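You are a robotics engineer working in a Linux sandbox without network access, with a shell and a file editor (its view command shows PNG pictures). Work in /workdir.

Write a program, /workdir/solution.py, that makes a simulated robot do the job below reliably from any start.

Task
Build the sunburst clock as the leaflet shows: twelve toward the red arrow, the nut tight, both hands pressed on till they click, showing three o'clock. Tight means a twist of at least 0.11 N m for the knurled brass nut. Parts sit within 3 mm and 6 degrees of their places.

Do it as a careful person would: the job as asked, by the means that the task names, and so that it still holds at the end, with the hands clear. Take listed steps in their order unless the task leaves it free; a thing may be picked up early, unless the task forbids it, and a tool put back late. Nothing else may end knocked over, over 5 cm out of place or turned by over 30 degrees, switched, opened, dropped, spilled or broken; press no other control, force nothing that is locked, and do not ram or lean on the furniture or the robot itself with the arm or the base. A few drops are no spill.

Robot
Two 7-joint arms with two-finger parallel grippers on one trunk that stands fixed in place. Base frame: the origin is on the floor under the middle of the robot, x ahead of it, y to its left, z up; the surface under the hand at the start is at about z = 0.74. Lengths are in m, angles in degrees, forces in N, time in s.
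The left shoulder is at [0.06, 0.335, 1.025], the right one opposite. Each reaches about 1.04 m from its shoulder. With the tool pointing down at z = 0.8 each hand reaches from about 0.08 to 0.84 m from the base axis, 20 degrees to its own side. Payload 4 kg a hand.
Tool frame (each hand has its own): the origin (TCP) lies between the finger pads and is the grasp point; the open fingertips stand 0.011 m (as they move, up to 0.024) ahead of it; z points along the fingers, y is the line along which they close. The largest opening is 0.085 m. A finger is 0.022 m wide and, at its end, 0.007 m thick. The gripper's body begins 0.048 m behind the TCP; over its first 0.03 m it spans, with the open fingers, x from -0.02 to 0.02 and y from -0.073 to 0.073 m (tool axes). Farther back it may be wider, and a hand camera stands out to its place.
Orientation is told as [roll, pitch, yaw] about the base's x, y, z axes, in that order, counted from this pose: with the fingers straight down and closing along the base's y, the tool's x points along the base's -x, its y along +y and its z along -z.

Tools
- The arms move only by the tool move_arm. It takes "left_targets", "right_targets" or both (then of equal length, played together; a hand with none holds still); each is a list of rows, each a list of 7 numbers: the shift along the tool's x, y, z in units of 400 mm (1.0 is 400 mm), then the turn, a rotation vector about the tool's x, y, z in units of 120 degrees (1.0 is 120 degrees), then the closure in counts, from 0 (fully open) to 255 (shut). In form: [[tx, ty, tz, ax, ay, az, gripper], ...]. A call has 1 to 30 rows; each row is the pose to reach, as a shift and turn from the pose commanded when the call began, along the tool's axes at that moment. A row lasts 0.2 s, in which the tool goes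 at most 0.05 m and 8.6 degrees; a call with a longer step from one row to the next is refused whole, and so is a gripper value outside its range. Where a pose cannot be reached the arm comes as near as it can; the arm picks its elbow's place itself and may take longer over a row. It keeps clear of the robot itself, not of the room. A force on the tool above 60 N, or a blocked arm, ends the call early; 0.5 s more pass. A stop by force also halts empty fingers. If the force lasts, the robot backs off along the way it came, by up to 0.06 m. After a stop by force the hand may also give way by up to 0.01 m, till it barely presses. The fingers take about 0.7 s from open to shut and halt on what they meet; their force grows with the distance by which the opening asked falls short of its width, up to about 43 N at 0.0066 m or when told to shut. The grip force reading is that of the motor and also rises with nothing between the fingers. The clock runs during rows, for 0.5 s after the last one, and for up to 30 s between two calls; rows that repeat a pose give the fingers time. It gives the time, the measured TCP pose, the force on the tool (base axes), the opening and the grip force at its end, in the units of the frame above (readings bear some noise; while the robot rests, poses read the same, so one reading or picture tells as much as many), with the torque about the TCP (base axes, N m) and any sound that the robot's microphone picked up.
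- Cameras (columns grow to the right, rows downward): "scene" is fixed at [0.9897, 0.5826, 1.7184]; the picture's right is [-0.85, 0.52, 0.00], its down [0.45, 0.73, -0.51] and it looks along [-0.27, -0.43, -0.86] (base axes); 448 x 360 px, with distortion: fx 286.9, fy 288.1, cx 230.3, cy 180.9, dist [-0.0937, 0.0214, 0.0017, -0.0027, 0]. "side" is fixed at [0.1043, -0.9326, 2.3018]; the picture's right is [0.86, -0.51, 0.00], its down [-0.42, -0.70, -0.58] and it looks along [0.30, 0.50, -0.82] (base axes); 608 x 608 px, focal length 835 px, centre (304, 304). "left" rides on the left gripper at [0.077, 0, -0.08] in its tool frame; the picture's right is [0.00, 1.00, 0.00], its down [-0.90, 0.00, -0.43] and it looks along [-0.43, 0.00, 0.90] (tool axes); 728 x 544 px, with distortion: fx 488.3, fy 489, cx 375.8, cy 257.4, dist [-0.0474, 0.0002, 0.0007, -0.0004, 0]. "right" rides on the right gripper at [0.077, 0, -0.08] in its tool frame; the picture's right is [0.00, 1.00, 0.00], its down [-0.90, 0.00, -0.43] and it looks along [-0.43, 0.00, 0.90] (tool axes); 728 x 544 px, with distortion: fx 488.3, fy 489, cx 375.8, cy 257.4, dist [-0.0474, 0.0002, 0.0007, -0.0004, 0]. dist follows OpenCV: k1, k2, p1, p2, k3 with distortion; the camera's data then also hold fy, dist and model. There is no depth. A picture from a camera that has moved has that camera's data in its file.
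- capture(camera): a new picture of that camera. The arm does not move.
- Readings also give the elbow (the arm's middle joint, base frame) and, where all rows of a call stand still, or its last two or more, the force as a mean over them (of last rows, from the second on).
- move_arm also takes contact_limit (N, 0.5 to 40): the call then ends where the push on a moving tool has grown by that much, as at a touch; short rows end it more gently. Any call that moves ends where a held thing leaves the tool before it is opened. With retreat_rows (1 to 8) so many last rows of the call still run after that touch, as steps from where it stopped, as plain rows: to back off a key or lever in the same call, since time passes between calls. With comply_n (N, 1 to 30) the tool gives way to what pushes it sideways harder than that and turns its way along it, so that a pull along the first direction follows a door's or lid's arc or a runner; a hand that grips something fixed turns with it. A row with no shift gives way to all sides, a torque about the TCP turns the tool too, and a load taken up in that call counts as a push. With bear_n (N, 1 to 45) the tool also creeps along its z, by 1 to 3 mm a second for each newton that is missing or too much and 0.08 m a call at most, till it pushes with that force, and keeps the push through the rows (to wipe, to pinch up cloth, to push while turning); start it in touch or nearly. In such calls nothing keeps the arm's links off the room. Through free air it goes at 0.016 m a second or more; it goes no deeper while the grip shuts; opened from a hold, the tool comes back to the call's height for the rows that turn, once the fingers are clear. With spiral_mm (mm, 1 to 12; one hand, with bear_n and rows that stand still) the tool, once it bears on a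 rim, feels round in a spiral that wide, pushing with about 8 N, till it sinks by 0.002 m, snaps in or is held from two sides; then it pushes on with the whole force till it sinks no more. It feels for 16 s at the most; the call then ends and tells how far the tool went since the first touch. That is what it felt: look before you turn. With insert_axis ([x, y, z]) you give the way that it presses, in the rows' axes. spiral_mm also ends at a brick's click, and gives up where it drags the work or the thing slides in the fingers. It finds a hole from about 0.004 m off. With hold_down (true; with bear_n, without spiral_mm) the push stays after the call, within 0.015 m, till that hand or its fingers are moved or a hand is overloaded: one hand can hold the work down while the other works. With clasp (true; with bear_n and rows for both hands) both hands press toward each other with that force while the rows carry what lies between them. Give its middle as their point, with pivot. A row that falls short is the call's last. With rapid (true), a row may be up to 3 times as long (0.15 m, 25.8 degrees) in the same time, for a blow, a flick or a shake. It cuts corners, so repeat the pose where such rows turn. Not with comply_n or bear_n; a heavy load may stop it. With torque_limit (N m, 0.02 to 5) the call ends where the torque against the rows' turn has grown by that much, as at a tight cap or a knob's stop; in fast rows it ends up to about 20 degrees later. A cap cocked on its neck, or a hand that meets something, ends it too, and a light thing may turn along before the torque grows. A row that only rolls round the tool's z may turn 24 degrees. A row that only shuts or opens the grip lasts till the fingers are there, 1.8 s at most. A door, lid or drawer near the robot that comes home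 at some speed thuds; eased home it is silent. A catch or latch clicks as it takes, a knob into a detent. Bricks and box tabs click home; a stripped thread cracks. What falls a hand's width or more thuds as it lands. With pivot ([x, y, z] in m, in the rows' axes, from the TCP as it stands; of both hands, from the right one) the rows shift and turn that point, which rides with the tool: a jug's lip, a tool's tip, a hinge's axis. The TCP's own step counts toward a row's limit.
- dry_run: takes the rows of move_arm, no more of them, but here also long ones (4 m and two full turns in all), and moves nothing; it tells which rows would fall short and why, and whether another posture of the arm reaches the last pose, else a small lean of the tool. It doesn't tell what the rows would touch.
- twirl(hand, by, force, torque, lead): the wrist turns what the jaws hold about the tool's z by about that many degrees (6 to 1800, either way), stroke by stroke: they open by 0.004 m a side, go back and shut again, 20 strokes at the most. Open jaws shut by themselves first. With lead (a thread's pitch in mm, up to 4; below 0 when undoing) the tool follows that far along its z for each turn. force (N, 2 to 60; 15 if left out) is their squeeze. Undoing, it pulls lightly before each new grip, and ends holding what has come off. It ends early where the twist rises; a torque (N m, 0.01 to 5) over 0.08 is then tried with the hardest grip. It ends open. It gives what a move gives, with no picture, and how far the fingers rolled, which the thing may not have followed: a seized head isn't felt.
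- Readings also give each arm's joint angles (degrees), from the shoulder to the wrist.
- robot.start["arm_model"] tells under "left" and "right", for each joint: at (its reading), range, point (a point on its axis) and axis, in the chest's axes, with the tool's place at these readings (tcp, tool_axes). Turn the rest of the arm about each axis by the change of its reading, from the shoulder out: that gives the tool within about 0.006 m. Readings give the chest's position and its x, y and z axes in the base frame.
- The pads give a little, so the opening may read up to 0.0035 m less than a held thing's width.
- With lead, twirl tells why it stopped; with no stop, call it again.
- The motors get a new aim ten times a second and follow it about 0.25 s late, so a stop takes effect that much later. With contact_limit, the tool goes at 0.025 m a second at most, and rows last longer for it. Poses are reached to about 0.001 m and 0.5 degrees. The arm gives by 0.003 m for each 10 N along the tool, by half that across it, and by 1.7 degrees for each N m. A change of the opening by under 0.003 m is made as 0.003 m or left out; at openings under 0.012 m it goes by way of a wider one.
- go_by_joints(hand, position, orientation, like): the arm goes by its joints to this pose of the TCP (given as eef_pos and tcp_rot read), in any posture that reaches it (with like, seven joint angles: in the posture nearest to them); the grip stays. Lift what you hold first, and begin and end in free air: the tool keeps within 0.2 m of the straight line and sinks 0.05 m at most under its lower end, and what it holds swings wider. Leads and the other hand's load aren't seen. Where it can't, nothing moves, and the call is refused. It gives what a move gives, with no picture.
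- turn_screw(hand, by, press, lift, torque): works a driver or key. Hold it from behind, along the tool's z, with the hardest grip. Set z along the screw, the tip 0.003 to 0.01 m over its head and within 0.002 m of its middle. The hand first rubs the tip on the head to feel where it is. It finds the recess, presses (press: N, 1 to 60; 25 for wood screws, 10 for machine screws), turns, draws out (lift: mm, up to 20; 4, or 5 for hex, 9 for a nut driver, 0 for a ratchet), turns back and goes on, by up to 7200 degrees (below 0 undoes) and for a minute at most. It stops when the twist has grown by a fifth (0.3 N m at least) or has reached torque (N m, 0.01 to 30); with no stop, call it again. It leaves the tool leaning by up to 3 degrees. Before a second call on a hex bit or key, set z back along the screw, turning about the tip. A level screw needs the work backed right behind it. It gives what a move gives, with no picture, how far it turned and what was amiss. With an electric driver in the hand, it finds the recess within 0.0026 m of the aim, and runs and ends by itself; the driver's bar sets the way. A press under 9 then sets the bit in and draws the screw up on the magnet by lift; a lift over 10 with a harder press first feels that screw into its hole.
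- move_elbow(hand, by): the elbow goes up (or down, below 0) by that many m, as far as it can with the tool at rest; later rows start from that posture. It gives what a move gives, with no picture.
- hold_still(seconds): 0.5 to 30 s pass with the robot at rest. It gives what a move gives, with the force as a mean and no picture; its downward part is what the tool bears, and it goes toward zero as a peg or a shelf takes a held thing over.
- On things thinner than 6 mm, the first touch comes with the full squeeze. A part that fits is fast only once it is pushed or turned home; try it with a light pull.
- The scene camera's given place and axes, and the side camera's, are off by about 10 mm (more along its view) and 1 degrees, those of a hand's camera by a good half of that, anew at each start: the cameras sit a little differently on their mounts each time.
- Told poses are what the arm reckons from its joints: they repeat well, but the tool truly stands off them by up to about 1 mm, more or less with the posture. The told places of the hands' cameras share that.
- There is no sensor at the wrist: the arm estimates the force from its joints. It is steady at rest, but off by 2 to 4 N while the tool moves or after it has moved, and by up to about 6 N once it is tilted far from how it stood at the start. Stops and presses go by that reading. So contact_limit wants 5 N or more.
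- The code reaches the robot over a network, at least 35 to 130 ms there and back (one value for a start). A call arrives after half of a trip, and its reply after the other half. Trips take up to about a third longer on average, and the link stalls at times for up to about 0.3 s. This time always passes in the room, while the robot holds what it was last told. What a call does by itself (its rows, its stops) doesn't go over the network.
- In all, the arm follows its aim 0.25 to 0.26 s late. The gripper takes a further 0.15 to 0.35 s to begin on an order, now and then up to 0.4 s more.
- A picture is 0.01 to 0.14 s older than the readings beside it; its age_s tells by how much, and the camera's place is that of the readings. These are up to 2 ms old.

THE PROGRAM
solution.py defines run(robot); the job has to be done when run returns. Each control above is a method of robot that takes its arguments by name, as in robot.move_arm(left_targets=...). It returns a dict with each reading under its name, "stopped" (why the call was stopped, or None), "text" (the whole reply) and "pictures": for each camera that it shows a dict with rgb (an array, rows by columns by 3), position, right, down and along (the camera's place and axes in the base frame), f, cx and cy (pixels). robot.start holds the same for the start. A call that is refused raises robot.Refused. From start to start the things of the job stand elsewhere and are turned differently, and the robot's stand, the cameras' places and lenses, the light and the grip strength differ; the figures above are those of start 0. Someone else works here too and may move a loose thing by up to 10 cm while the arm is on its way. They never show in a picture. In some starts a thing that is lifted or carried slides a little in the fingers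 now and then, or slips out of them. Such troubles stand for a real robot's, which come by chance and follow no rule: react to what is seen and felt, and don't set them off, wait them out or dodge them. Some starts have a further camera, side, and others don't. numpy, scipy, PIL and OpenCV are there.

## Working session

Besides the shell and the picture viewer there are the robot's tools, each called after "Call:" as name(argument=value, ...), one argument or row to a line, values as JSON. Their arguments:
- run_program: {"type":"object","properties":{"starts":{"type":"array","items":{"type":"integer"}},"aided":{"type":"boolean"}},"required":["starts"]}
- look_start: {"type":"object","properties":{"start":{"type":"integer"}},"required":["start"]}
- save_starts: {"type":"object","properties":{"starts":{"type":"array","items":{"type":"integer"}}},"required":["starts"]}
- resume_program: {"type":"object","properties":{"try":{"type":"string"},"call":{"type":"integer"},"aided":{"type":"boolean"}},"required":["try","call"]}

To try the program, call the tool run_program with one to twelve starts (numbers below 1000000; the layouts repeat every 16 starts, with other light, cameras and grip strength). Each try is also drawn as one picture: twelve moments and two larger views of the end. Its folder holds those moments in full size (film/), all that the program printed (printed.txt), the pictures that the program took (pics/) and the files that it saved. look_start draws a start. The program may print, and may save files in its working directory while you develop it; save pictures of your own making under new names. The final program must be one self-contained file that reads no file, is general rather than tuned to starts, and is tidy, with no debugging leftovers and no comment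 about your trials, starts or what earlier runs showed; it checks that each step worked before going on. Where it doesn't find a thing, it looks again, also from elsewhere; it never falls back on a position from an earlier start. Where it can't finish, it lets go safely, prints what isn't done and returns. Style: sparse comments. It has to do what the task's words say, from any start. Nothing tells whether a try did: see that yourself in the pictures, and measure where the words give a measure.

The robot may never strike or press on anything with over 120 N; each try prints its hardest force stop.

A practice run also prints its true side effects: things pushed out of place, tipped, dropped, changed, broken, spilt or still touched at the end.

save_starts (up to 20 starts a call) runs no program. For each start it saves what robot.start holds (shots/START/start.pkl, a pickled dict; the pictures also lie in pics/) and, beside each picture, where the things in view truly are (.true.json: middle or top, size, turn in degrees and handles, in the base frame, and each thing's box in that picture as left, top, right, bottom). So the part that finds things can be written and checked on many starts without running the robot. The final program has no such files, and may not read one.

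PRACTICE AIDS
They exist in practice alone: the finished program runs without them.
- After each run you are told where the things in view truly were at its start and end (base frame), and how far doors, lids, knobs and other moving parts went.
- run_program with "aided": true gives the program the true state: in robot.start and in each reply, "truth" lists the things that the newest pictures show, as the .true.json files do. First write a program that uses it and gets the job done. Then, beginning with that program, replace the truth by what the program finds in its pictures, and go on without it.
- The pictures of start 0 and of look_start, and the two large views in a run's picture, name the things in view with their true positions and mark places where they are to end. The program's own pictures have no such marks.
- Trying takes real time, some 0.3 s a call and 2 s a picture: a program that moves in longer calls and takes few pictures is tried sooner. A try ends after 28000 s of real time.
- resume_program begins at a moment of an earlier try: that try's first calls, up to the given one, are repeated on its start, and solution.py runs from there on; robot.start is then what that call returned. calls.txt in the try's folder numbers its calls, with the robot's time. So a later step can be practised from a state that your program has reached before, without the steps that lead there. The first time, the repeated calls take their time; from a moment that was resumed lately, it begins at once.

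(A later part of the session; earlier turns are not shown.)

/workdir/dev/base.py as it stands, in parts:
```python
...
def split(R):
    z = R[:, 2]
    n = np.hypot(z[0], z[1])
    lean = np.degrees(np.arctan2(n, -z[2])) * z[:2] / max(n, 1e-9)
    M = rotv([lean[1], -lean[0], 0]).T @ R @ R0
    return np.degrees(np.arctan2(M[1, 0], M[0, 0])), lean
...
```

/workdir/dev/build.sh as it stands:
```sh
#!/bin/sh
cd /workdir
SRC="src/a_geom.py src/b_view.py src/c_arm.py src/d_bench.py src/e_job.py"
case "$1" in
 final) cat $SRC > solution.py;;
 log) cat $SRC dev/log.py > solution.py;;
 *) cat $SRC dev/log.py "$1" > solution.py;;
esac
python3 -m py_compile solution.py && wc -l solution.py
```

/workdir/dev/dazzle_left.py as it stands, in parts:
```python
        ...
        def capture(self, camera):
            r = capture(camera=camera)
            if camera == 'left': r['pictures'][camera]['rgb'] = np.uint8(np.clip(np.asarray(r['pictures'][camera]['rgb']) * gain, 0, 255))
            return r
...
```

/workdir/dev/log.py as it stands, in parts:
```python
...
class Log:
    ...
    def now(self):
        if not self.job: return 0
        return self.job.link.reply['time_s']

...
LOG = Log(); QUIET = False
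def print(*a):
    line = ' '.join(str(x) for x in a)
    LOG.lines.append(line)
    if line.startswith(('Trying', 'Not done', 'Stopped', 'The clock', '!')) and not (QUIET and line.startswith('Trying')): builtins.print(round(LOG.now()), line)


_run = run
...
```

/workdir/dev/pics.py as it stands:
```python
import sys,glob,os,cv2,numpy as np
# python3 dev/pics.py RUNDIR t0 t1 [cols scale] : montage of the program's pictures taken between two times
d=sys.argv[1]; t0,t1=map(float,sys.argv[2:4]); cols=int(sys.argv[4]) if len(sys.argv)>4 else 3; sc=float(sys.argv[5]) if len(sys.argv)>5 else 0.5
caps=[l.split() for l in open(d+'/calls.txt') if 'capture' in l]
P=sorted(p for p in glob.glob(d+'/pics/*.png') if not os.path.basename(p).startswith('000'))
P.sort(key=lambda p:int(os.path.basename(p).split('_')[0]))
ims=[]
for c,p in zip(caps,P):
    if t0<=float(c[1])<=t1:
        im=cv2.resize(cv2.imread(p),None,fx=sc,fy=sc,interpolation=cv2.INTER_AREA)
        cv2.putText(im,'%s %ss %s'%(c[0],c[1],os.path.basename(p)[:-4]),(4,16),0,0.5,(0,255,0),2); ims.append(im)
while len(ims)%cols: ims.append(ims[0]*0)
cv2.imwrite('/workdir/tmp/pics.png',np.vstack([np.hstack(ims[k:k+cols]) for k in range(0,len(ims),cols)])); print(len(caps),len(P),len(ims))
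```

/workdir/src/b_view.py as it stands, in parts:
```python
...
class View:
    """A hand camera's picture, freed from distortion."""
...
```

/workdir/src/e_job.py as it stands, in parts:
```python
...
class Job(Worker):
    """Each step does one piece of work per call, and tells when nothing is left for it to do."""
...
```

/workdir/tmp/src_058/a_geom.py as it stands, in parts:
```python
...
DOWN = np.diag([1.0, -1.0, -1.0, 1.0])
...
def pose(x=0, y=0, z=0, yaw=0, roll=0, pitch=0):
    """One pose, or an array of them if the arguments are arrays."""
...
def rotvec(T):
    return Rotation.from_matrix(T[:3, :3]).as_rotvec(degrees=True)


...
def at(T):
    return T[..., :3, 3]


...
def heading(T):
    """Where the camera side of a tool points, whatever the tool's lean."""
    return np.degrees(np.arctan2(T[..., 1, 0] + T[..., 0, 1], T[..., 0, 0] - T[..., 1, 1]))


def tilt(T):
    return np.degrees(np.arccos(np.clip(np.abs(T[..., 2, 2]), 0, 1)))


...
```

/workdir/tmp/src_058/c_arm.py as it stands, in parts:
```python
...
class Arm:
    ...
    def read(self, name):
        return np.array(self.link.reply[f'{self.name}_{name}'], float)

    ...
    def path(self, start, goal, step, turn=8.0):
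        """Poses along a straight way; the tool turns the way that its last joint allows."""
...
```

View /workdir/tmp/pics.png

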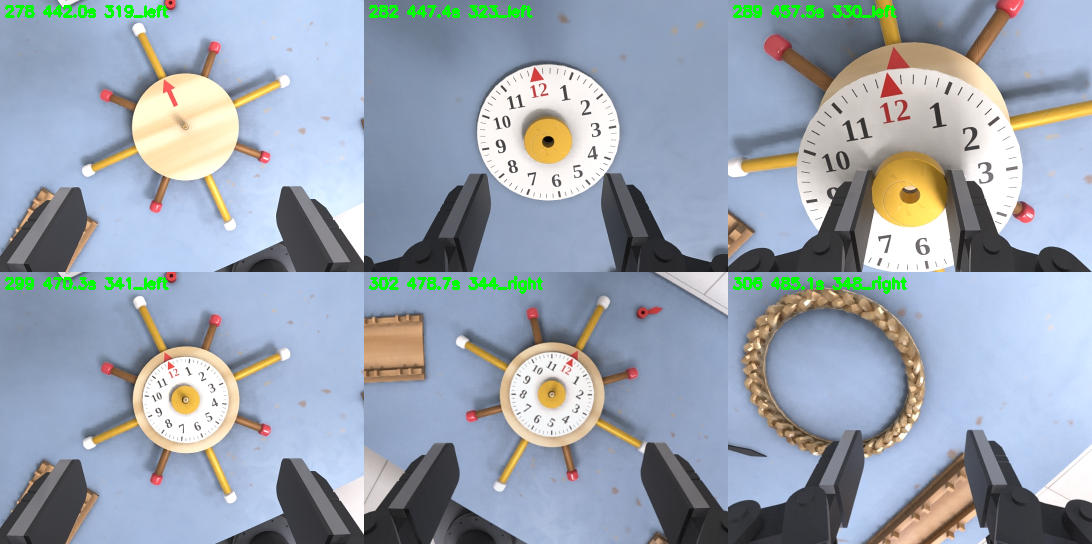

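```bash
cd /workdir; cat > dev/trace.py <<'EOF'

def experiment(robot):
    play = Arm.play
    def p(a, steps, closures=None, **o):
        try: return play(a, steps, closures, **o)
        finally:
            if 'dial' in LOG.job.fitted or (a.held and a.held.kind == 'bezel'):
                T = a.tool
                print('   > %.0f n%d c%d' % (LOG.now(), len(steps), a.closure), at(T).round(1), 'h%.0f t%.0f' % (heading(T), tilt(T)), 'open %.1f grip %.0f' % (a.opening, a.read('grasp_force')), a.read('contact_force'), a.read('moment'), a.read('joint angles').round(), a.held and at(T @ a.hold).round())
    Arm.play = p
    def stop(job): raise KeyboardInterrupt
    Job.add_nut = stop
    rec = Job.recover
    def r(job):
        rec(job)
        if 'dial' in job.fitted: raise KeyboardInterrupt
    Job.recover = r
    try: _run(robot)
    except KeyboardInterrupt: pass
EOF
dev/build.sh dev/trace.py
```

```text
1863 solution.py
```

Call:
run_program(
  starts=[322],
  aided=true,
)

```text
start 322: the program ran to its end; ended at 2522 s after 1212 calls; force stops 0; side effects: none; picture: runs/059_start322/film.png
truly, at the start (base frame, m): long gold ray middle [0.565, 0.403, 0.758], turned -57.0 degrees; long gold ray middle [0.594, 0.36, 0.758], turned -57.0 degrees; long gold ray middle [0.622, 0.316, 0.758], turned -57.0 degrees; long gold ray middle [0.65, 0.273, 0.758], turned -57.0 degrees; short brown ray middle [0.566, -0.215, 0.758], turned -95.0 degrees; short brown ray middle [0.561, -0.267, 0.758], turned -95.0 degrees; short brown ray middle [0.556, -0.318, 0.758], turned -95.0 degrees; short brown ray middle [0.552, -0.37, 0.758], turned -95.0 degrees; clock dial middle [0.822, 0.373, 0.747], turned -78.0 degrees; plaited bezel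 middle [0.716, -0.146, 0.746], turned 20.0 degrees; knurled brass nut middle [0.64, 0.491, 0.744], turned -169.0 degrees; short red hand middle [0.878, -0.013, 0.744], turned -45.0 degrees; long black hand middle [0.76, -0.282, 0.744], turned 106.0 degrees; ray rest middle [0.606, 0.337, 0.749], turned -57.0 degrees; ray rest middle [0.556, -0.292, 0.749], turned -95.0 degrees; clock hub middle [0.695, 0.05, 0.778], turned -90.0 degrees
truly, at the end (base frame, m): long gold ray middle [0.691, 0.27, 0.763], turned 6.0 degrees; long gold ray middle [0.71, 0.071, 0.766], turned -175.0 degrees; long gold ray middle [0.601, 0.161, 0.765], turned 93.0 degrees; long gold ray middle [0.801, 0.178, 0.766], turned -84.0 degrees; short brown ray middle [0.761, 0.245, 0.761], turned -36.0 degrees; short brown ray middle [0.647, 0.105, 0.765], turned 139.0 degrees; short brown ray middle [0.635, 0.226, 0.766], turned 49.0 degrees; short brown ray middle [0.768, 0.113, 0.765], turned -134.0 degrees; clock dial middle [0.745, 0.43, 0.747], turned -89.0 degrees; plaited bezel middle [0.703, 0.169, 0.784], turned -36.0 degrees; knurled brass nut middle [0.64, 0.491, 0.744], turned -169.0 degrees; short red hand middle [0.878, -0.013, 0.744], turned -45.0 degrees; long black hand middle [0.76, -0.282, 0.744], turned 106.0 degrees; clock hub middle [0.702, 0.169, 0.778], turned -85.0 degrees; ray rest middle [0.606, 0.362, 0.749], turned -47.0 degrees; ray rest middle [0.555, -0.292, 0.749], turned -95.0 degrees
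112 Trying again: a part slipped from the fingers (bezel)
565 Trying again: the grip missed (bezel)
1173 Trying again: a part slipped from the fingers (dial)
1974 Trying again: a part slipped from the fingers (dial)
2333 Trying again: a part slipped from the fingers (dial)
2374 Trying again: a part was not found (bezel)
```

```bash
cd /workdir; grep -v -E '^ +shot' runs/059_start322/log.txt | cut -c1-230 | sed -n 1,60p
```

```text
     stock long rest[606 337 740] short rest[ 556 -292  740] dial[822 374 740] bezel[ 715 -146  740] long[650 273 758] long[621 316 758] long[565 403 758] long[593 360 758] short[ 550 -369  758] short[ 560 -267  758] short[ 564 -2
     cams [ 2.7 -2.4 10.  -0.2  0.2  0.1] [ 1.2  3.2  4.7 -0.6 -0.1  0.1] hub [694.8  49.7 778. ]
  83 put_aside bezel
  83 take bezel r c23 [ 715 -146  740] 0/0
     again True [-0.  0.  0.] 0.0
   > 111 n1 c255 [ 653.6 -161.1  787.3] h103 t0 open 12.4 grip 33 [-0.8 -2.5 -0.1] [0.36 0.05 0.14] [ -2.  64. -44.  64.  42.  67.  63.] [ 715. -147.  758.]
      112 stopped in row 5 (right hand): the held thing left the tool; the commanded pose is now the measured one []
  go right [ 643. -409.  787.] 102 0 miss [-126.9  -32.6   -1.3] [ 0.  -0.4 -0.1] [-16.  61. -45.  72.  43.  64.  70.]
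Trying again: a part slipped from the fingers (bezel)
     stock long rest[606 337 740] short rest[ 556 -292  740] dial[822 374 740] bezel[ 710 -197  740] long[649 273 758] long[621 316 758] long[593 360 758] long[565 403 758] short[ 560 -267  758] short[ 564 -215  758] short[ 550 -3
     hub [695.   50.3] 0.0
     lane 200
 170 insert 0
 170 take long l c22 [649 273 758] 15/21
     again True [ 1. -0.  0.] 0.0
     held [-0.5  0.   0. ] 0.0
     hub [694.3  50. ] 0.2 0:-2.5
     forces -1.1(0.0) 0.7(-0.4) 2.4(1.0)
 207 insert 180
 207 take long l c21 [621 316 758] 0/0
     again True [ 0.8 -0.   0. ] -0.1
     held [-0.1  0.   0. ] 0.0
     hub [695.8  50.4] -0.0 0:-2.4 180:-2.8
     forces -0.6(0.1) 0.2(0.6) 3.0(1.1)
 246 insert -90
 246 take long l c20 [593 360 758] 5/11
     again True [ 0.8 -0.6  0. ] -0.0
     held [-0.4  0.   0. ] 0.0
     hub [695.7  51.2] 0.0 0:-2.4 180:-2.8 -90:-1.8
     forces 0.1(0.4) 0.6(-0.8) 3.2(2.1)
 280 insert 90
 280 take long l c19 [565 403 758] 0/0
     again True [ 0.9 -0.9  0. ] -0.1
     held [-0.  0.  0.] 0.0
     hub [695.8  49.1] 0.0 0:-2.5 180:-2.9 -90:-1.8 90:-3.6
     forces 0.8(-0.1) 0.8(-0.0) 1.7(1.2)
 313 insert 45
 313 take short l c26 [ 564 -215  758] 15/5
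     again True [0.6 0.2 0. ] 0.0
     held [0.4 0.  0. ] 0.0
     hub [694.2  49.4] -0.0 0:-2.4 180:-2.7 -90:-1.8 90:-3.6 45:-1.6
     forces -0.3(0.2) 0.6(-0.2) 2.2(0.9)
 349 insert -135
     hub [694.   48.9] 0.1 0:-2.5 180:-2.7 -90:-1.6 90:-4.0 45:-1.7
 359 take short r c28 [ 560 -267  758] 0/15
     again True [-0.5  0.4  0. ] 0.2
     held [0.2 0.  0. ] 0.0
     hub [694.9  49.8] 0.0 0:-2.5 180:-3.0 -90:-2.0 90:-4.1 45:-1.8 -135:-1.6
     forces -0.8(-0.6) -0.5(0.2) 1.3(0.5)
 398 insert 135
 398 take short r c25 [ 554 -318  758] 0/5
     again True [0.4 0.9 0. ] 0.2
     held [0.3 0.  0. ] 0.0
     hub [695.6  49.2] 0.0 0:-2.5 180:-2.9 -90:-1.9 90:-4.1 45:-1.8 -135:-1.6 135:-1.1
     forces -0.5(0.2) -0.0(0.3) 0.8(0.6)
 432 insert -45
 432 take short r c26 [ 550 -370  758] 0/15
     again True [0.3 0.5 0. ] 0.3
     held [0.2 0.  0. ] 0.0
     hub [694.4  50.2] 0.1 0:-2.6 180:-3.1 -90:-2.1 90:-4.2 45:-1.8 -135:-1.7 135:-1.2 -45:-1.9
```

```bash
cd /workdir; grep -v -E '^ +shot' runs/059_start322/log.txt | sed -E 's/stock long rest.*dial/stock .. dial/' | cut -c1-200 | sed -n 61,130p
```

```text
     forces 2.0(0.1) 1.9(0.3) 2.8(0.4)
     hub [694.5  51. ] 0.2 0:-2.4 180:-2.8 -90:-2.1 90:-3.7 45:-1.5 -135:-1.7 135:-0.8 -45:-1.9
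 474 take dial l c2 [822 374 740] 9/9
     again True [-0.1 -0.5  0. ] 0.0
     held [-0.  0.  0.] 0.0
   > 497 n1 c123 [691.5  51.6 806. ] h-10 t9 open 44.3 grip 0 [-0.5  0.1 -0.2] [-0.05  0.05  0.18] [ 22.  59.  -6.  57.   9.  56. -19.] None
   > 498 n2 c123 [691.3  51.8 835.7] h-10 t9 open 44.3 grip 0 [-0.7  0.8 -0.8] [0.07 0.1  0.01] [ 22.  57.  -6.  55.   9.  60. -19.] None
   > 499 n2 c123 [691.8  51.5 866.1] h-10 t9 open 44.3 grip 0 [ 0.3  1.4 -1.1] [ 0.01  0.11 -0.13] [ 22.  55.  -6.  53.   8.  64. -18.] None
   > 501 n7 c123 [ 662.2   66.2 1003. ] h-24 t25 open 44.3 grip 0 [1.5 0.2 0.1] [-0.04  0.23  0.05] [ 16.  34. -12.  74.   9.  48.  -6.] None
   > 503 n1 c0 [ 662.3   66.1 1002.8] h-24 t25 open 85.3 grip 0 [1.3 0.3 0.2] [-0.04  0.2   0.06] [ 16.  34. -12.  74.   9.  48.  -6.] None
     hub [694.3  50.7] 0.4 0:-2.5 180:-2.7 -90:-2.3 90:-3.6 45:-1.5 -135:-1.8 135:-0.7 -45:-2.2 dial:-0.0
     seat -0.1,0.1,-0.3 0.1,-0.1,0.5 -0.0,-0.1,-0.8 -0.2,-0.0,1.5
   > 508 n12 c0 [ 402.   519.8 1020.5] h24 t0 open 85.3 grip 0 [ 0.4 -0.1  0.2] [0.14 0.02 0.05] [-25.  13.   6.  97.  -1.  70.   6.] None
   > 512 n17 c0 [ 665.5   31.3 1003.4] h31 t25 open 85.3 grip 0 [ 0.9 -0.9 -0.6] [0.25 0.22 0.13] [36. 39. 11. 63. -9. 53.  6.] None
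     hub [694.4  50.5] 0.3 0:-2.5 180:-3.1 -90:-2.1 90:-4.1 45:-1.8 -135:-1.8 135:-1.2 -45:-2.0 dial:-0.0
 512 take bezel r c0 [ 710 -197  740] 0/0
   > 515 n12 c0 [ 656.7 -229.4  864.4] h-60 t0 open 85.3 grip 0 [ 0.2 -0.1 -0.2] [0.08 0.04 0.  ] [ 24.  51.  31.  66. -25.  70. -54.] None
   > 517 n4 c0 [ 655.3 -228.4  843.7] h-60 t0 open 85.3 grip 0 [ 0.  -0.2 -0.7] [0.13 0.08 0.09] [ 24.  52.  30.  67. -26.  67. -53.] None
   > 518 n1 c105 [ 655.3 -228.4  843.7] h-60 t0 open 50.4 grip 0 [-0.1 -0.2 -0.7] [0.13 0.08 0.11] [ 24.  52.  30.  67. -26.  67. -53.] None
     again True [-0.6 -0.5  0. ] 0.0
   > 519 n1 c162 [ 655.3 -228.4  843.7] h-60 t0 open 31.3 grip 0 [-0.1 -0.2 -0.7] [0.14 0.05 0.1 ] [ 24.  52.  30.  67. -26.  67. -53.] None
   > 520 n2 c162 [ 655.8 -229.4  796.7] h-60 t0 open 31.3 grip 0 [-0.2 -1.3  1. ] [ 0.26 -0.02 -0.01] [ 23.  56.  29.  70. -27.  61. -52.] None
   > 522 n5 c162 [ 655.  -229.1  776.3] h-60 t0 open 31.3 grip 0 [ 1.1 -1.   0.5] [0.46 0.23 0.03] [ 24.  58.  29.  70. -29.  60. -51.] None
   > 523 n2 c162 [ 655.5 -230.   768.2] h-60 t0 open 31.3 grip 0 [ 1.  -0.2  1.6] [0.2  0.17 0.07] [ 23.  58.  29.  70. -29.  59. -51.] None
   > 524 n1 c255 [ 655.5 -229.9  768.3] h-60 t0 open 12.8 grip 33 [ 0.8 -0.8  0.7] [0.21 0.23 0.08] [ 24.  58.  29.  71. -29.  58. -51.] None
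   > 526 n4 c255 [ 654.7 -229.9  852.2] h-60 t0 open 12.8 grip 33 [ 0.5  1.  -0.8] [-0.08  0.19 -0.06] [ 24.  52.  31.  67. -26.  68. -53.] [ 709. -198.  824.]
   > 529 n8 c255 [666.1  -7.8 854.1] h-30 t0 open 12.8 grip 32 [ 0.6  0.  -1.2] [0.02 0.24 0.16] [ 34.  63.  23.  37. -21.  82. -50.] [697.  47. 826.]
   > 530 n1 c255 [662.5  -1.9 851.7] h-29 t0 open 12.8 grip 32 [ 1.2 -1.7 -0.6] [ 0.49  0.31 -0.05] [ 35.  64.  23.  36. -21.  82. -50.] [693.  53. 823.]
   > 531 n1 c255 [662.5  -4.5 852.3] h-30 t0 open 12.8 grip 33 [ 0.8 -1.2  0.1] [0.36 0.32 0.04] [ 35.  64.  24.  37. -21.  82. -51.] [694.  50. 824.]
   > 532 n4 c255 [664.1  -4.8 830.7] h-29 t0 open 12.8 grip 33 [-0.3 -0.4  0.4] [0.36 0.02 0.05] [ 35.  64.  23.  39. -21.  79. -49.] [695.  51. 803.]
     held [0. 0. 0.] 0.0
   > 533 n2 c255 [664.1  -4.8 827.4] h-30 t0 open 12.8 grip 33 [ 0.2 -1.4  2.8] [ 0.37  0.05 -0.03] [ 35.  65.  23.  39. -21.  79. -50.] [695.  50. 799.]
   > 534 n3 c255 [664.5  -5.7 823.4] h-30 t0 open 12.8 grip 33 [ 0.8 -2.1  5.1] [ 0.55  0.07 -0.02] [ 35.  65.  25.  39. -23.  78. -49.] [695.  50. 795.]
   > 536 n3 c255 [662.8  -4.6 818. ] h-30 t0 open 12.8 grip 33 [ 0.4 -3.3  4.6] [0.61 0.08 0.04] [ 36.  65.  25.  40. -23.  78. -49.] [694.  50. 790.]
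   > 537 n4 c255 [664.   -5.6 804.3] h-30 t0 open 13.2 grip 33 [ 0.5 -3.5  4.3] [0.46 0.   0.  ] [ 36.  66.  25.  42. -23.  76. -49.] [695.  50. 776.]
   > 538 n1 c189 [663.9  -5.4 803.9] h-30 t0 open 22.1 grip 0 [ 0.6 -1.3  0.1] [0.25 0.02 0.09] [ 36.  66.  25.  42. -23.  75. -49.] None
   > 540 n2 c189 [663.5  -3.9 832.6] h-29 t0 open 22.1 grip 0 [ 0.6 -0.4 -0.4] [0.12 0.21 0.  ] [ 35.  65.  25.  38. -23.  80. -49.] None
   > 540 n2 c189 [663.   -3.4 864.7] h-29 t0 open 22.1 grip 0 [ 0.1 -0.7 -1.9] [0.35 0.04 0.09] [ 35.  64.  25.  35. -22.  84. -50.] None
   > 544 n12 c189 [ 664.2   31.8 1003. ] h31 t25 open 22.1 grip 0 [ 0.  -2.1 -0.8] [0.48 0.02 0.16] [ 37.  39.  13.  63. -12.  53.   7.] None
   > 545 n1 c0 [ 664.2   31.7 1002.8] h31 t25 open 85.3 grip 0 [ 0.  -2.  -0.8] [0.48 0.05 0.16] [ 37.  39.  13.  63. -12.  53.   7.] None
   > 548 n9 c0 [ 642.2   64.  1003. ] h-7 t25 open 85.3 grip 0 [-0.5 -1.4  0.3] [ 0.38 -0.05  0.14] [ 55.  47.  33.  52.  -8.  66. -41.] None
     hub [683.2  59.5] 0.8 bezel:4.7 black:-101.0
     seat 0.5,-0.1,1.1 0.9,-1.0,1.1 -0.8,0.1,-0.3 0.4,-0.9,-0.5
 548 take bezel l c0 [680  56 778] 0/0
Trying again: the grip missed (bezel)
     stock .. dial[688 110 740] short[753 203 747] short[747  76 747] nut[639 492 740] red[869  -3 740] lacking ['long', 'short']
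     stock .. dial[703 147 740] short[625 190 747] short[628  79 747] short[747  76 747] short[753 203 747] nut[640 492 740] red[869  -3 740] lacking ['long']
     stock .. dial[703 147 740] short[625 190 747] short[753 205 747] short[628  79 747] short[749  79 747] nut[640 492 740] red[869  -4 740] lacking ['long']
1158 put_aside dial
1158 take dial l c31 [688 134 778] 15/15
      1173 stopped in row 5 (left hand): the held thing left the tool; the commanded pose is now the measured one []
  go left [765. 369. 830.] 79 15 miss [123.4  17.   34.2] [-0.1 -0.3  0.1] [ 23.  63.  28.  46. -10.  74. -87.]
Trying again: a part slipped from the fingers (dial)
     stock .. dial[701 146 740] short[766 228 747] short[632 218 747] short[763 115 747] nut[638 492 740] red[869  -3 740] lacking ['long', 'short']
     stock .. dial[716 159 740] short[637 213 747] short[641 113 747] short[766 228 747] short[763 115 747] nut[640 492 740] red[869  -3 740] lacking ['long']
     stock .. dial[716 159 740] short[637 213 747] short[641 113 747] short[762 233 747] short[762 107 747] nut[640 492 740] red[869  -4 740] lacking ['long']
1953 put_aside dial
1953 take dial l c21 [700 167 783] 13/0
  go left [703. 173. 832.] -14 13 miss [ 1.9  1.6 -5.8] [-0.   0.4  0.1] [  7.  63.  -3.  43. -10.  78.   8.]
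Trying again: a part slipped from the fingers (dial)
     stock .. dial[701 149 740] nut[639 492 740] red[868  -3 740] lacking ['long', 'short']
     stock .. dial[701 149 740] nut[640 492 740] red[868  -3 740] lacking ['long', 'short']
     stock .. dial[701 149 740] nut[640 492 740] red[868  -4 740] lacking ['long', 'short']
2314 put_aside dial
2314 take dial l c19 [702 169 784] 16/2
      2333 stopped in row 6 (left hand): the held thing left the tool; the commanded pose is now the measured one []
  go left [750. 429. 781.] 80 2 miss [ 0.8 -0.1  0.3] [ 0.  -0.  -0.3] [ -1.  69.  23.  38. -20.  74. -64.]
Trying again: a part slipped from the fingers (dial)
     stock .. dial[744 431 740] nut[639 492 740] red[868  -3 740] lacking []
     hub [701.6 168.6] 5.1 -90:-2.1 135:3.4 -45:1.3 180:-1.2 -135:-0.6 90:-1.2 0:-1.5 45:7.4
```

```bash
cd /workdir; python3 dev/pics.py runs/059_start322 505 575 3 0.5
```

```text
389 389 6
```

View /workdir/tmp/pics.png

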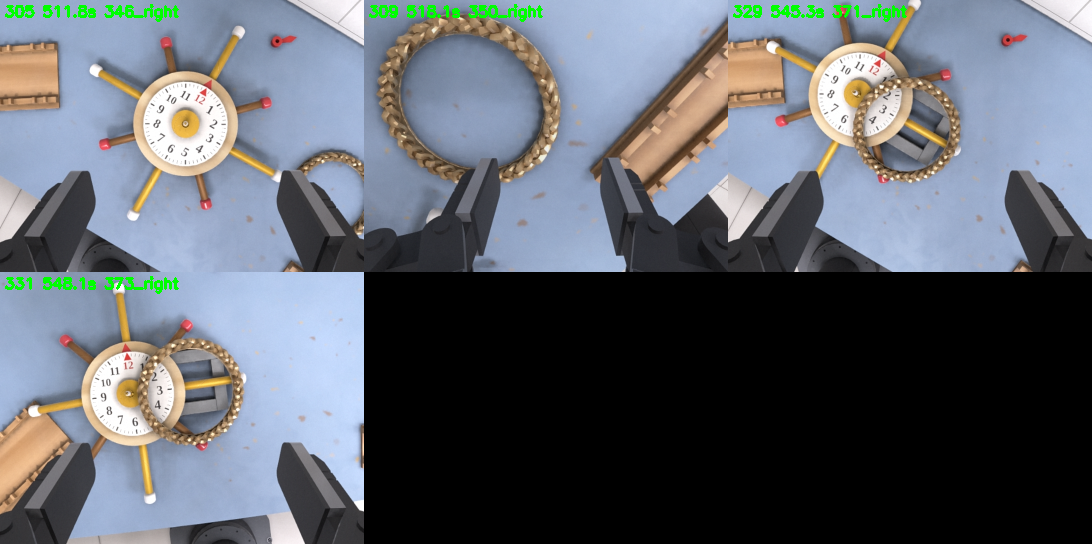

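```bash
cd /workdir; python3 - <<'EOF'
import cv2,glob,os,numpy as np
d='runs/059_start322'
P=sorted([p for p in glob.glob(d+'/pics/*.png') if not os.path.basename(p).startswith('000')],key=lambda p:int(os.path.basename(p).split('_')[0]))
a=cv2.imread(d+'/pics/373_right.png')[60:400,130:560]
b=cv2.imread(P[-1]); c=cv2.imread(P[-3])
i=P.index(d+'/pics/373_right.png')
e=cv2.imread(P[i+12])
f=lambda im: cv2.resize(im,(600,450),interpolation=cv2.INTER_AREA)
cv2.imwrite('tmp/pics.png',np.vstack([np.hstack([f(a),f(e)]),np.hstack([f(b),f(c)])]))
EOF
```

```text
(no output)
```

View /workdir/tmp/pics.png

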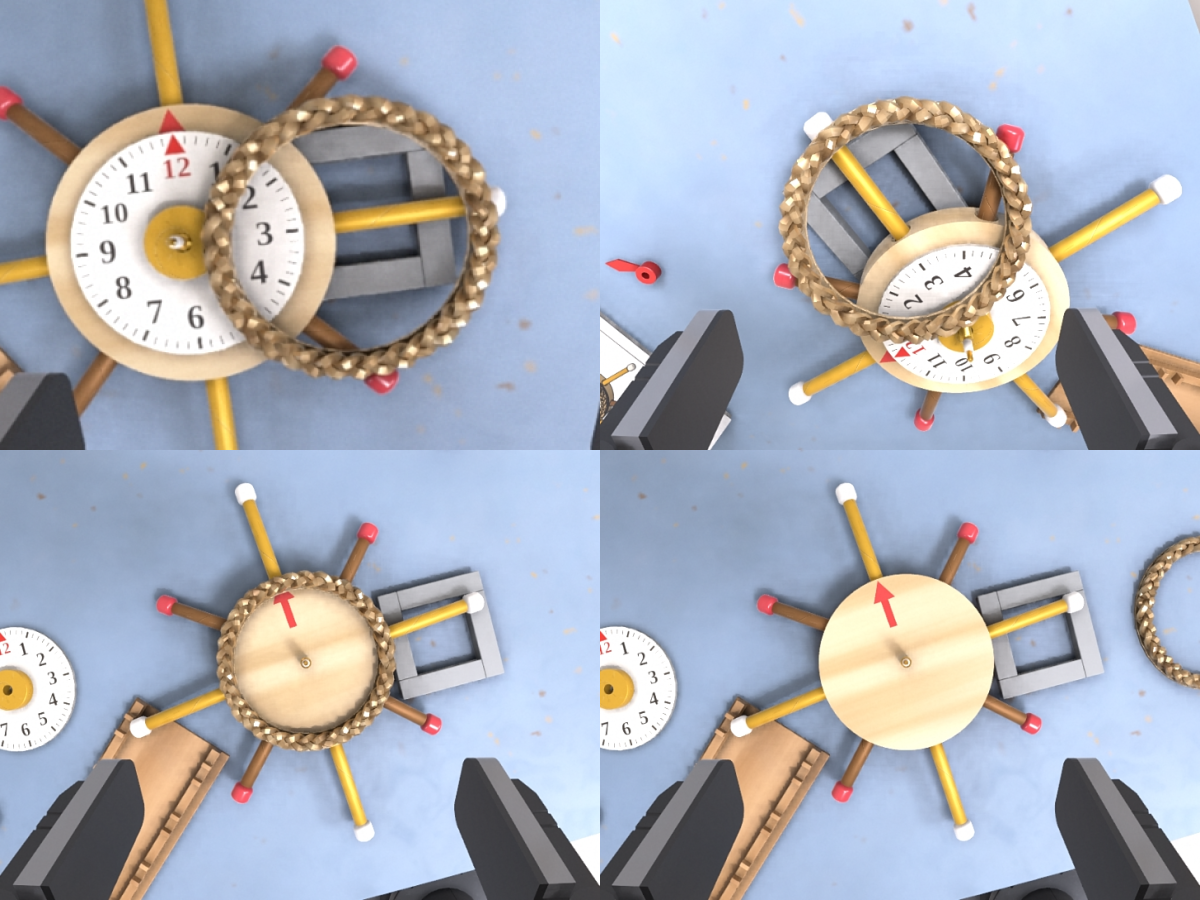

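```bash
cd /workdir; grep -v -E '^ +(shot|>)' runs/059_start322/log.txt | sed -E 's/stock long rest.*\] (dial|bezel)/stock .. \1/' | cut -c1-200 | tail -22; grep -E '^ +>' runs/059_start322/log.txt | tail -32 | cut -c1-150 | awk 'NR>8 && NR<26'
```

```text
     stock .. dial[701 149 740] nut[640 492 740] red[868  -4 740] lacking ['long', 'short']
2314 put_aside dial
2314 take dial l c19 [702 169 784] 16/2
      2333 stopped in row 6 (left hand): the held thing left the tool; the commanded pose is now the measured one []
  go left [750. 429. 781.] 80 2 miss [ 0.8 -0.1  0.3] [ 0.  -0.  -0.3] [ -1.  69.  23.  38. -20.  74. -64.]
Trying again: a part slipped from the fingers (dial)
     stock .. dial[744 431 740] nut[639 492 740] red[868  -3 740] lacking []
     hub [701.6 168.6] 5.1 -90:-2.1 135:3.4 -45:1.3 180:-1.2 -135:-0.6 90:-1.2 0:-1.5 45:7.4
Trying again: a part was not found (bezel)
     stock .. bezel[652  99 740] nut[639 492 740] red[869  -3 740] black[ 780 -276  740] lacking []
2420 put_aside bezel
2420 take bezel r c18 [654 100 767] 20/0
     held [0. 0. 0.] 0.0
     stock .. bezel[ 675 -109  740] nut[639 492 740] red[869  -3 740] black[ 780 -276  740] lacking []
     hub [701.4 168.8] 5.2 -90:-2.0 135:3.3 -45:1.3 180:-1.4 -135:-0.9 90:-1.1 0:-1.5 45:8.0
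     hub [701.6 169.2] 5.2 -90:-2.1 135:3.6 -45:1.3 180:-1.2 -135:-1.0 90:-0.6 0:-1.2 45:8.2
2493 take bezel l c0 [ 675 -109  740] 0/0
     again True [0.1 0.9 0. ] 0.0
     held [0. 0. 0.] 0.0
     hub [701.1 169.5] 5.0 -90:-1.9 135:3.3 -45:1.5 180:-1.5 -135:-1.2 90:-0.8 0:-1.1 45:8.2 bezel:1.4
     seat 0.3,0.2,-0.2 0.1,-0.6,-0.6 -0.3,0.8,0.9 -0.0,-0.6,1.6
peak MB 434
   > 530 n1 c255 [662.5  -1.9 851.7] h-29 t0 open 12.8 grip 32 [ 1.2 -1.7 -0.6] [ 0.49  0.31 -0.05] [ 35.  64.  23.  36. -21.  82. -50.] [693.  53. 82
   > 531 n1 c255 [662.5  -4.5 852.3] h-30 t0 open 12.8 grip 33 [ 0.8 -1.2  0.1] [0.36 0.32 0.04] [ 35.  64.  24.  37. -21.  82. -51.] [694.  50. 824.]
   > 532 n4 c255 [664.1  -4.8 830.7] h-29 t0 open 12.8 grip 33 [-0.3 -0.4  0.4] [0.36 0.02 0.05] [ 35.  64.  23.  39. -21.  79. -49.] [695.  51. 803.]
   > 533 n2 c255 [664.1  -4.8 827.4] h-30 t0 open 12.8 grip 33 [ 0.2 -1.4  2.8] [ 0.37  0.05 -0.03] [ 35.  65.  23.  39. -21.  79. -50.] [695.  50. 79
   > 534 n3 c255 [664.5  -5.7 823.4] h-30 t0 open 12.8 grip 33 [ 0.8 -2.1  5.1] [ 0.55  0.07 -0.02] [ 35.  65.  25.  39. -23.  78. -49.] [695.  50. 79
   > 536 n3 c255 [662.8  -4.6 818. ] h-30 t0 open 12.8 grip 33 [ 0.4 -3.3  4.6] [0.61 0.08 0.04] [ 36.  65.  25.  40. -23.  78. -49.] [694.  50. 790.]
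   > 537 n4 c255 [664.   -5.6 804.3] h-30 t0 open 13.2 grip 33 [ 0.5 -3.5  4.3] [0.46 0.   0.  ] [ 36.  66.  25.  42. -23.  76. -49.] [695.  50. 776.]
   > 538 n1 c189 [663.9  -5.4 803.9] h-30 t0 open 22.1 grip 0 [ 0.6 -1.3  0.1] [0.25 0.02 0.09] [ 36.  66.  25.  42. -23.  75. -49.] None
   > 540 n2 c189 [663.5  -3.9 832.6] h-29 t0 open 22.1 grip 0 [ 0.6 -0.4 -0.4] [0.12 0.21 0.  ] [ 35.  65.  25.  38. -23.  80. -49.] None
   > 540 n2 c189 [663.   -3.4 864.7] h-29 t0 open 22.1 grip 0 [ 0.1 -0.7 -1.9] [0.35 0.04 0.09] [ 35.  64.  25.  35. -22.  84. -50.] None
   > 544 n12 c189 [ 664.2   31.8 1003. ] h31 t25 open 22.1 grip 0 [ 0.  -2.1 -0.8] [0.48 0.02 0.16] [ 37.  39.  13.  63. -12.  53.   7.] None
   > 545 n1 c0 [ 664.2   31.7 1002.8] h31 t25 open 85.3 grip 0 [ 0.  -2.  -0.8] [0.48 0.05 0.16] [ 37.  39.  13.  63. -12.  53.   7.] None
   > 548 n9 c0 [ 642.2   64.  1003. ] h-7 t25 open 85.3 grip 0 [-0.5 -1.4  0.3] [ 0.38 -0.05  0.14] [ 55.  47.  33.  52.  -8.  66. -41.] None
   > 2443 n1 c255 [645.9 154.4 828.3] h-1 t20 open 13.7 grip 33 [-1.2 -1.1  0.3] [ 0.31 -0.06  0.04] [ 39.  60.   0.  53.  -2.  48. -39.] [654. 100. 7
   > 2445 n7 c255 [677.8 -46.5 826.5] h-3 t1 open 13.7 grip 33 [-1.2 -0.4 -0.6] [ 0.27 -0.04  0.06] [ 24.  63.   1.  42.  -1.  75. -27.] [ 675. -109. 
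   > 2446 n5 c255 [677.5 -47.2 780.4] h-3 t0 open 13.7 grip 33 [-1.2  0.  -0.8] [ 0.27 -0.2   0.14] [ 25.  66.   1.  44.  -1.  70. -27.] [ 675. -111. 
   > 2448 n4 c255 [678.5 -46.8 768.3] h-3 t0 open 13.7 grip 33 [-2.7 -0.1  3.6] [-0.14 -0.38  0.05] [ 25.  66.   1.  45.  -1.  68. -27.] [ 676. -110. 
```

```bash
cd /workdir
cat > tmp/x.py <<'EOF'

def experiment(robot):
    if 'arm_model' not in robot.start: builtins.print('! keys', list(robot.start))
    job = Job(robot); arm = job.arms[1]; arm.closure = 255
    def show():
        r = robot.capture(camera='right'); robot.capture(camera='scene')
        builtins.print('! tool', at(arm.tool).round(1), 'h%.0f t%.0f' % (heading(arm.tool), tilt(arm.tool)), 'open %.1f' % arm.opening, arm.read('contact_force'), arm.read('moment'),
              [{k: v for k, v in t.items() if k in ('name', 'centre', 'yaw', 'size', 'tilt', 'foot_top_z')} for t in r['truth'] if 'bezel' in t['name'] or 'hub' in t['name']])
        View(r['pictures']['right'], arm.camera, arm.tool, arm.opening)
    builtins.print('! stopped', robot.start.get('stopped'))
    show()
    start = arm.tool
    if start[1, 3] < -150:
        goal = pose(663, -5, start[2, 3], -30) @ DOWN
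        P = arm.path(start, goal, 30)
        for part in (P[:3], P[3:5], P[5:]):
            arm.play([np.r_[at(D), rotvec(D)] for D in inv(arm.tool) @ part]); show()
EOF
dev/build.sh tmp/x.py; sed -n 313,320p runs/059_start322/calls.txt
```

```text
1861 solution.py
313 522.9 s move_arm
314 524.1 s move_arm
315 525.5 s move_arm
316 528.6 s move_arm
317 530.1 s move_arm
318 530.9 s move_arm
319 532.3 s move_arm
320 533.3 s move_arm
```

Call:
resume_program(
  try="059_start322",
  call=315,
  aided=true,
)

```text
start 322: the program ran to its end; ended at 530 s after 11 calls; force stops 0; side effects: ck bezel is still touched; picture: runs/060_start322/film.png
truly, at the start (base frame, m): long gold ray middle [0.565, 0.403, 0.758], turned -57.0 degrees; long gold ray middle [0.594, 0.36, 0.758], turned -57.0 degrees; long gold ray middle [0.622, 0.316, 0.758], turned -57.0 degrees; long gold ray middle [0.65, 0.273, 0.758], turned -57.0 degrees; short brown ray middle [0.566, -0.215, 0.758], turned -95.0 degrees; short brown ray middle [0.561, -0.267, 0.758], turned -95.0 degrees; short brown ray middle [0.556, -0.318, 0.758], turned -95.0 degrees; short brown ray middle [0.552, -0.37, 0.758], turned -95.0 degrees; clock dial middle [0.822, 0.373, 0.747], turned -78.0 degrees; plaited bezel middle [0.716, -0.146, 0.746], turned 20.0 degrees; knurled brass nut middle [0.64, 0.491, 0.744], turned -169.0 degrees; short red hand middle [0.878, -0.013, 0.744], turned -45.0 degrees; long black hand middle [0.76, -0.282, 0.744], turned 106.0 degrees; ray rest middle [0.606, 0.337, 0.749], turned -57.0 degrees; ray rest middle [0.556, -0.292, 0.749], turned -95.0 degrees; clock hub middle [0.695, 0.05, 0.778], turned -90.0 degrees
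truly, at the end (base frame, m): long gold ray middle [0.686, 0.221, 0.756], turned 0.0 degrees; long gold ray middle [0.701, 0.028, 0.793], turned -172.0 degrees; long gold ray middle [0.592, 0.118, 0.773], turned 92.0 degrees; long gold ray middle [0.79, 0.133, 0.771], turned -82.0 degrees; short brown ray middle [0.75, 0.191, 0.757], turned -47.0 degrees; short brown ray middle [0.636, 0.062, 0.785], turned 138.0 degrees; short brown ray middle [0.627, 0.18, 0.761], turned 49.0 degrees; short brown ray middle [0.756, 0.071, 0.783], turned -127.0 degrees; clock dial middle [0.691, 0.129, 0.791], turned -87.0 degrees; plaited bezel middle [0.695, 0.05, 0.834], turned 52.0 degrees; knurled brass nut middle [0.64, 0.491, 0.744], turned -169.0 degrees; short red hand middle [0.878, -0.013, 0.744], turned -45.0 degrees; long black hand middle [0.76, -0.282, 0.744], turned 106.0 degrees; clock hub middle [0.692, 0.127, 0.784], turned -85.0 degrees; ray rest middle [0.555, -0.292, 0.749], turned -95.0 degrees; leaflet middle [1.03, -0.066, 0.873], turned -89.0 degrees
! stopped None
! tool [ 654.7 -229.9  852.1] h-60 t0 open 12.8 [ 0.5  1.  -0.8] [-0.08  0.19 -0.06] [{'name': 'plaited bezel', 'centre': [0.709, -0.2, 0.822], 'size': [0.139, 0.139, 0.012], 'yaw': 22.0, 'tilt': 6, 'foot_top_z': [0.807, 0.836]}, {'name': 'clock hub', 'centre': [0.695, 0.05, 0.778], 'size': [0.14, 0.14, 0.076], 'yaw': -90.0, 'tilt': 0, 'foot_top_z': [0.74, 0.816]}]
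! tool [ 658.2 -145.9  852.7] h-49 t0 open 12.8 [ 0.5 -1.5  0.4] [0.6  0.22 0.06] [{'name': 'plaited bezel', 'centre': [0.706, -0.105, 0.823], 'size': [0.139, 0.139, 0.012], 'yaw': 33.0, 'tilt': 6, 'foot_top_z': [0.809, 0.836]}, {'name': 'clock hub', 'centre': [0.695, 0.05, 0.778], 'size': [0.14, 0.14, 0.076], 'yaw': -90.0, 'tilt': 0, 'foot_top_z': [0.74, 0.816]}]
! tool [660.3 -89.5 851.2] h-41 t0 open 12.8 [ 0.  -0.8  0. ] [0.33 0.2  0.08] [{'name': 'plaited bezel', 'centre': [0.703, -0.043, 0.821], 'size': [0.139, 0.139, 0.012], 'yaw': 40.0, 'tilt': 6, 'foot_top_z': [0.807, 0.835]}, {'name': 'clock hub', 'centre': [0.695, 0.05, 0.778], 'size': [0.14, 0.14, 0.076], 'yaw': -90.0, 'tilt': 0, 'foot_top_z': [0.74, 0.816]}]
! tool [663.5  -6.6 852.7] h-30 t0 open 12.4 [ 0.7 -2.  -1.7] [0.24 0.17 0.08] [{'name': 'plaited bezel', 'centre': [0.697, 0.046, 0.834], 'size': [0.139, 0.139, 0.012], 'yaw': 51.0, 'tilt': 9, 'foot_top_z': [0.813, 0.856]}, {'name': 'clock hub', 'centre': [0.692, 0.127, 0.784], 'size': [0.14, 0.14, 0.076], 'yaw': -85.0, 'tilt': 12, 'foot_top_z': [0.732, 0.837]}]
```

Call:
resume_program(
  try="058_start322",
  call=313,
  aided=true,
)

```text
start 322: the program ran to its end; ended at 497 s after 2 calls; force stops 0; side effects: ck bezel broken; ck bezel is still touched; ck long does not stay where it was left; ck short does not stay where it was left; ck short does not stay where it was left; picture: runs/061_start322/film.png
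truly, at the start (base frame, m): long gold ray middle [0.565, 0.403, 0.758], turned -57.0 degrees; long gold ray middle [0.594, 0.36, 0.758], turned -57.0 degrees; long gold ray middle [0.622, 0.316, 0.758], turned -57.0 degrees; long gold ray middle [0.65, 0.273, 0.758], turned -57.0 degrees; short brown ray middle [0.566, -0.215, 0.758], turned -95.0 degrees; short brown ray middle [0.561, -0.267, 0.758], turned -95.0 degrees; short brown ray middle [0.556, -0.318, 0.758], turned -95.0 degrees; short brown ray middle [0.552, -0.37, 0.758], turned -95.0 degrees; clock dial middle [0.822, 0.373, 0.747], turned -78.0 degrees; plaited bezel middle [0.716, -0.146, 0.746], turned 20.0 degrees; knurled brass nut middle [0.64, 0.491, 0.744], turned -169.0 degrees; short red hand middle [0.878, -0.013, 0.744], turned -45.0 degrees; long black hand middle [0.76, -0.282, 0.744], turned 106.0 degrees; ray rest middle [0.606, 0.337, 0.749], turned -57.0 degrees; ray rest middle [0.556, -0.292, 0.749], turned -95.0 degrees; clock hub middle [0.695, 0.05, 0.778], turned -90.0 degrees
truly, at the end (base frame, m): long gold ray middle [0.699, -0.034, 0.815], turned -179.0 degrees; long gold ray middle [0.601, 0.066, 0.798], turned 88.0 degrees; long gold ray middle [0.699, 0.155, 0.76], turned 2.0 degrees; long gold ray middle [0.797, 0.056, 0.771], turned -86.0 degrees; short brown ray middle [0.758, 0.114, 0.76], turned -49.0 degrees; short brown ray middle [0.642, 0.12, 0.776], turned 42.0 degrees; short brown ray middle [0.64, 0.007, 0.81], turned 130.0 degrees; short brown ray middle [0.757, 0.001, 0.794], turned -136.0 degrees; clock dial middle [0.702, 0.066, 0.803], turned -91.0 degrees; plaited bezel middle [0.71, 0.005, 0.827], turned 45.0 degrees; knurled brass nut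 middle [0.64, 0.491, 0.744], turned -169.0 degrees; short red hand middle [0.878, -0.013, 0.744], turned -45.0 degrees; long black hand middle [0.76, -0.282, 0.744], turned 106.0 degrees; clock hub middle [0.701, 0.063, 0.797], turned -91.0 degrees; ray rest middle [0.556, -0.291, 0.749], turned -95.0 degrees; leaflet middle [1.03, -0.066, 0.873], turned -89.0 degrees
! stopped stopped in row 15 (right hand): the arm was blocked; the commanded pose is now the measured one
! tool [675.9 -42.6 856.6] h-32 t5 open 10.5 [ 1.4 -3.7  0.5] [0.03 0.3  0.06] [{'name': 'plaited bezel', 'centre': [0.71, 0.006, 0.827], 'size': [0.139, 0.139, 0.012], 'yaw': 45.0, 'tilt': 6, 'foot_top_z': [0.81, 0.843]}, {'name': 'clock hub', 'centre': [0.701, 0.063, 0.797], 'size': [0.14, 0.14, 0.076], 'yaw': -91.0, 'tilt': 19, 'foot_top_z': [0.731, 0.863]}]
```

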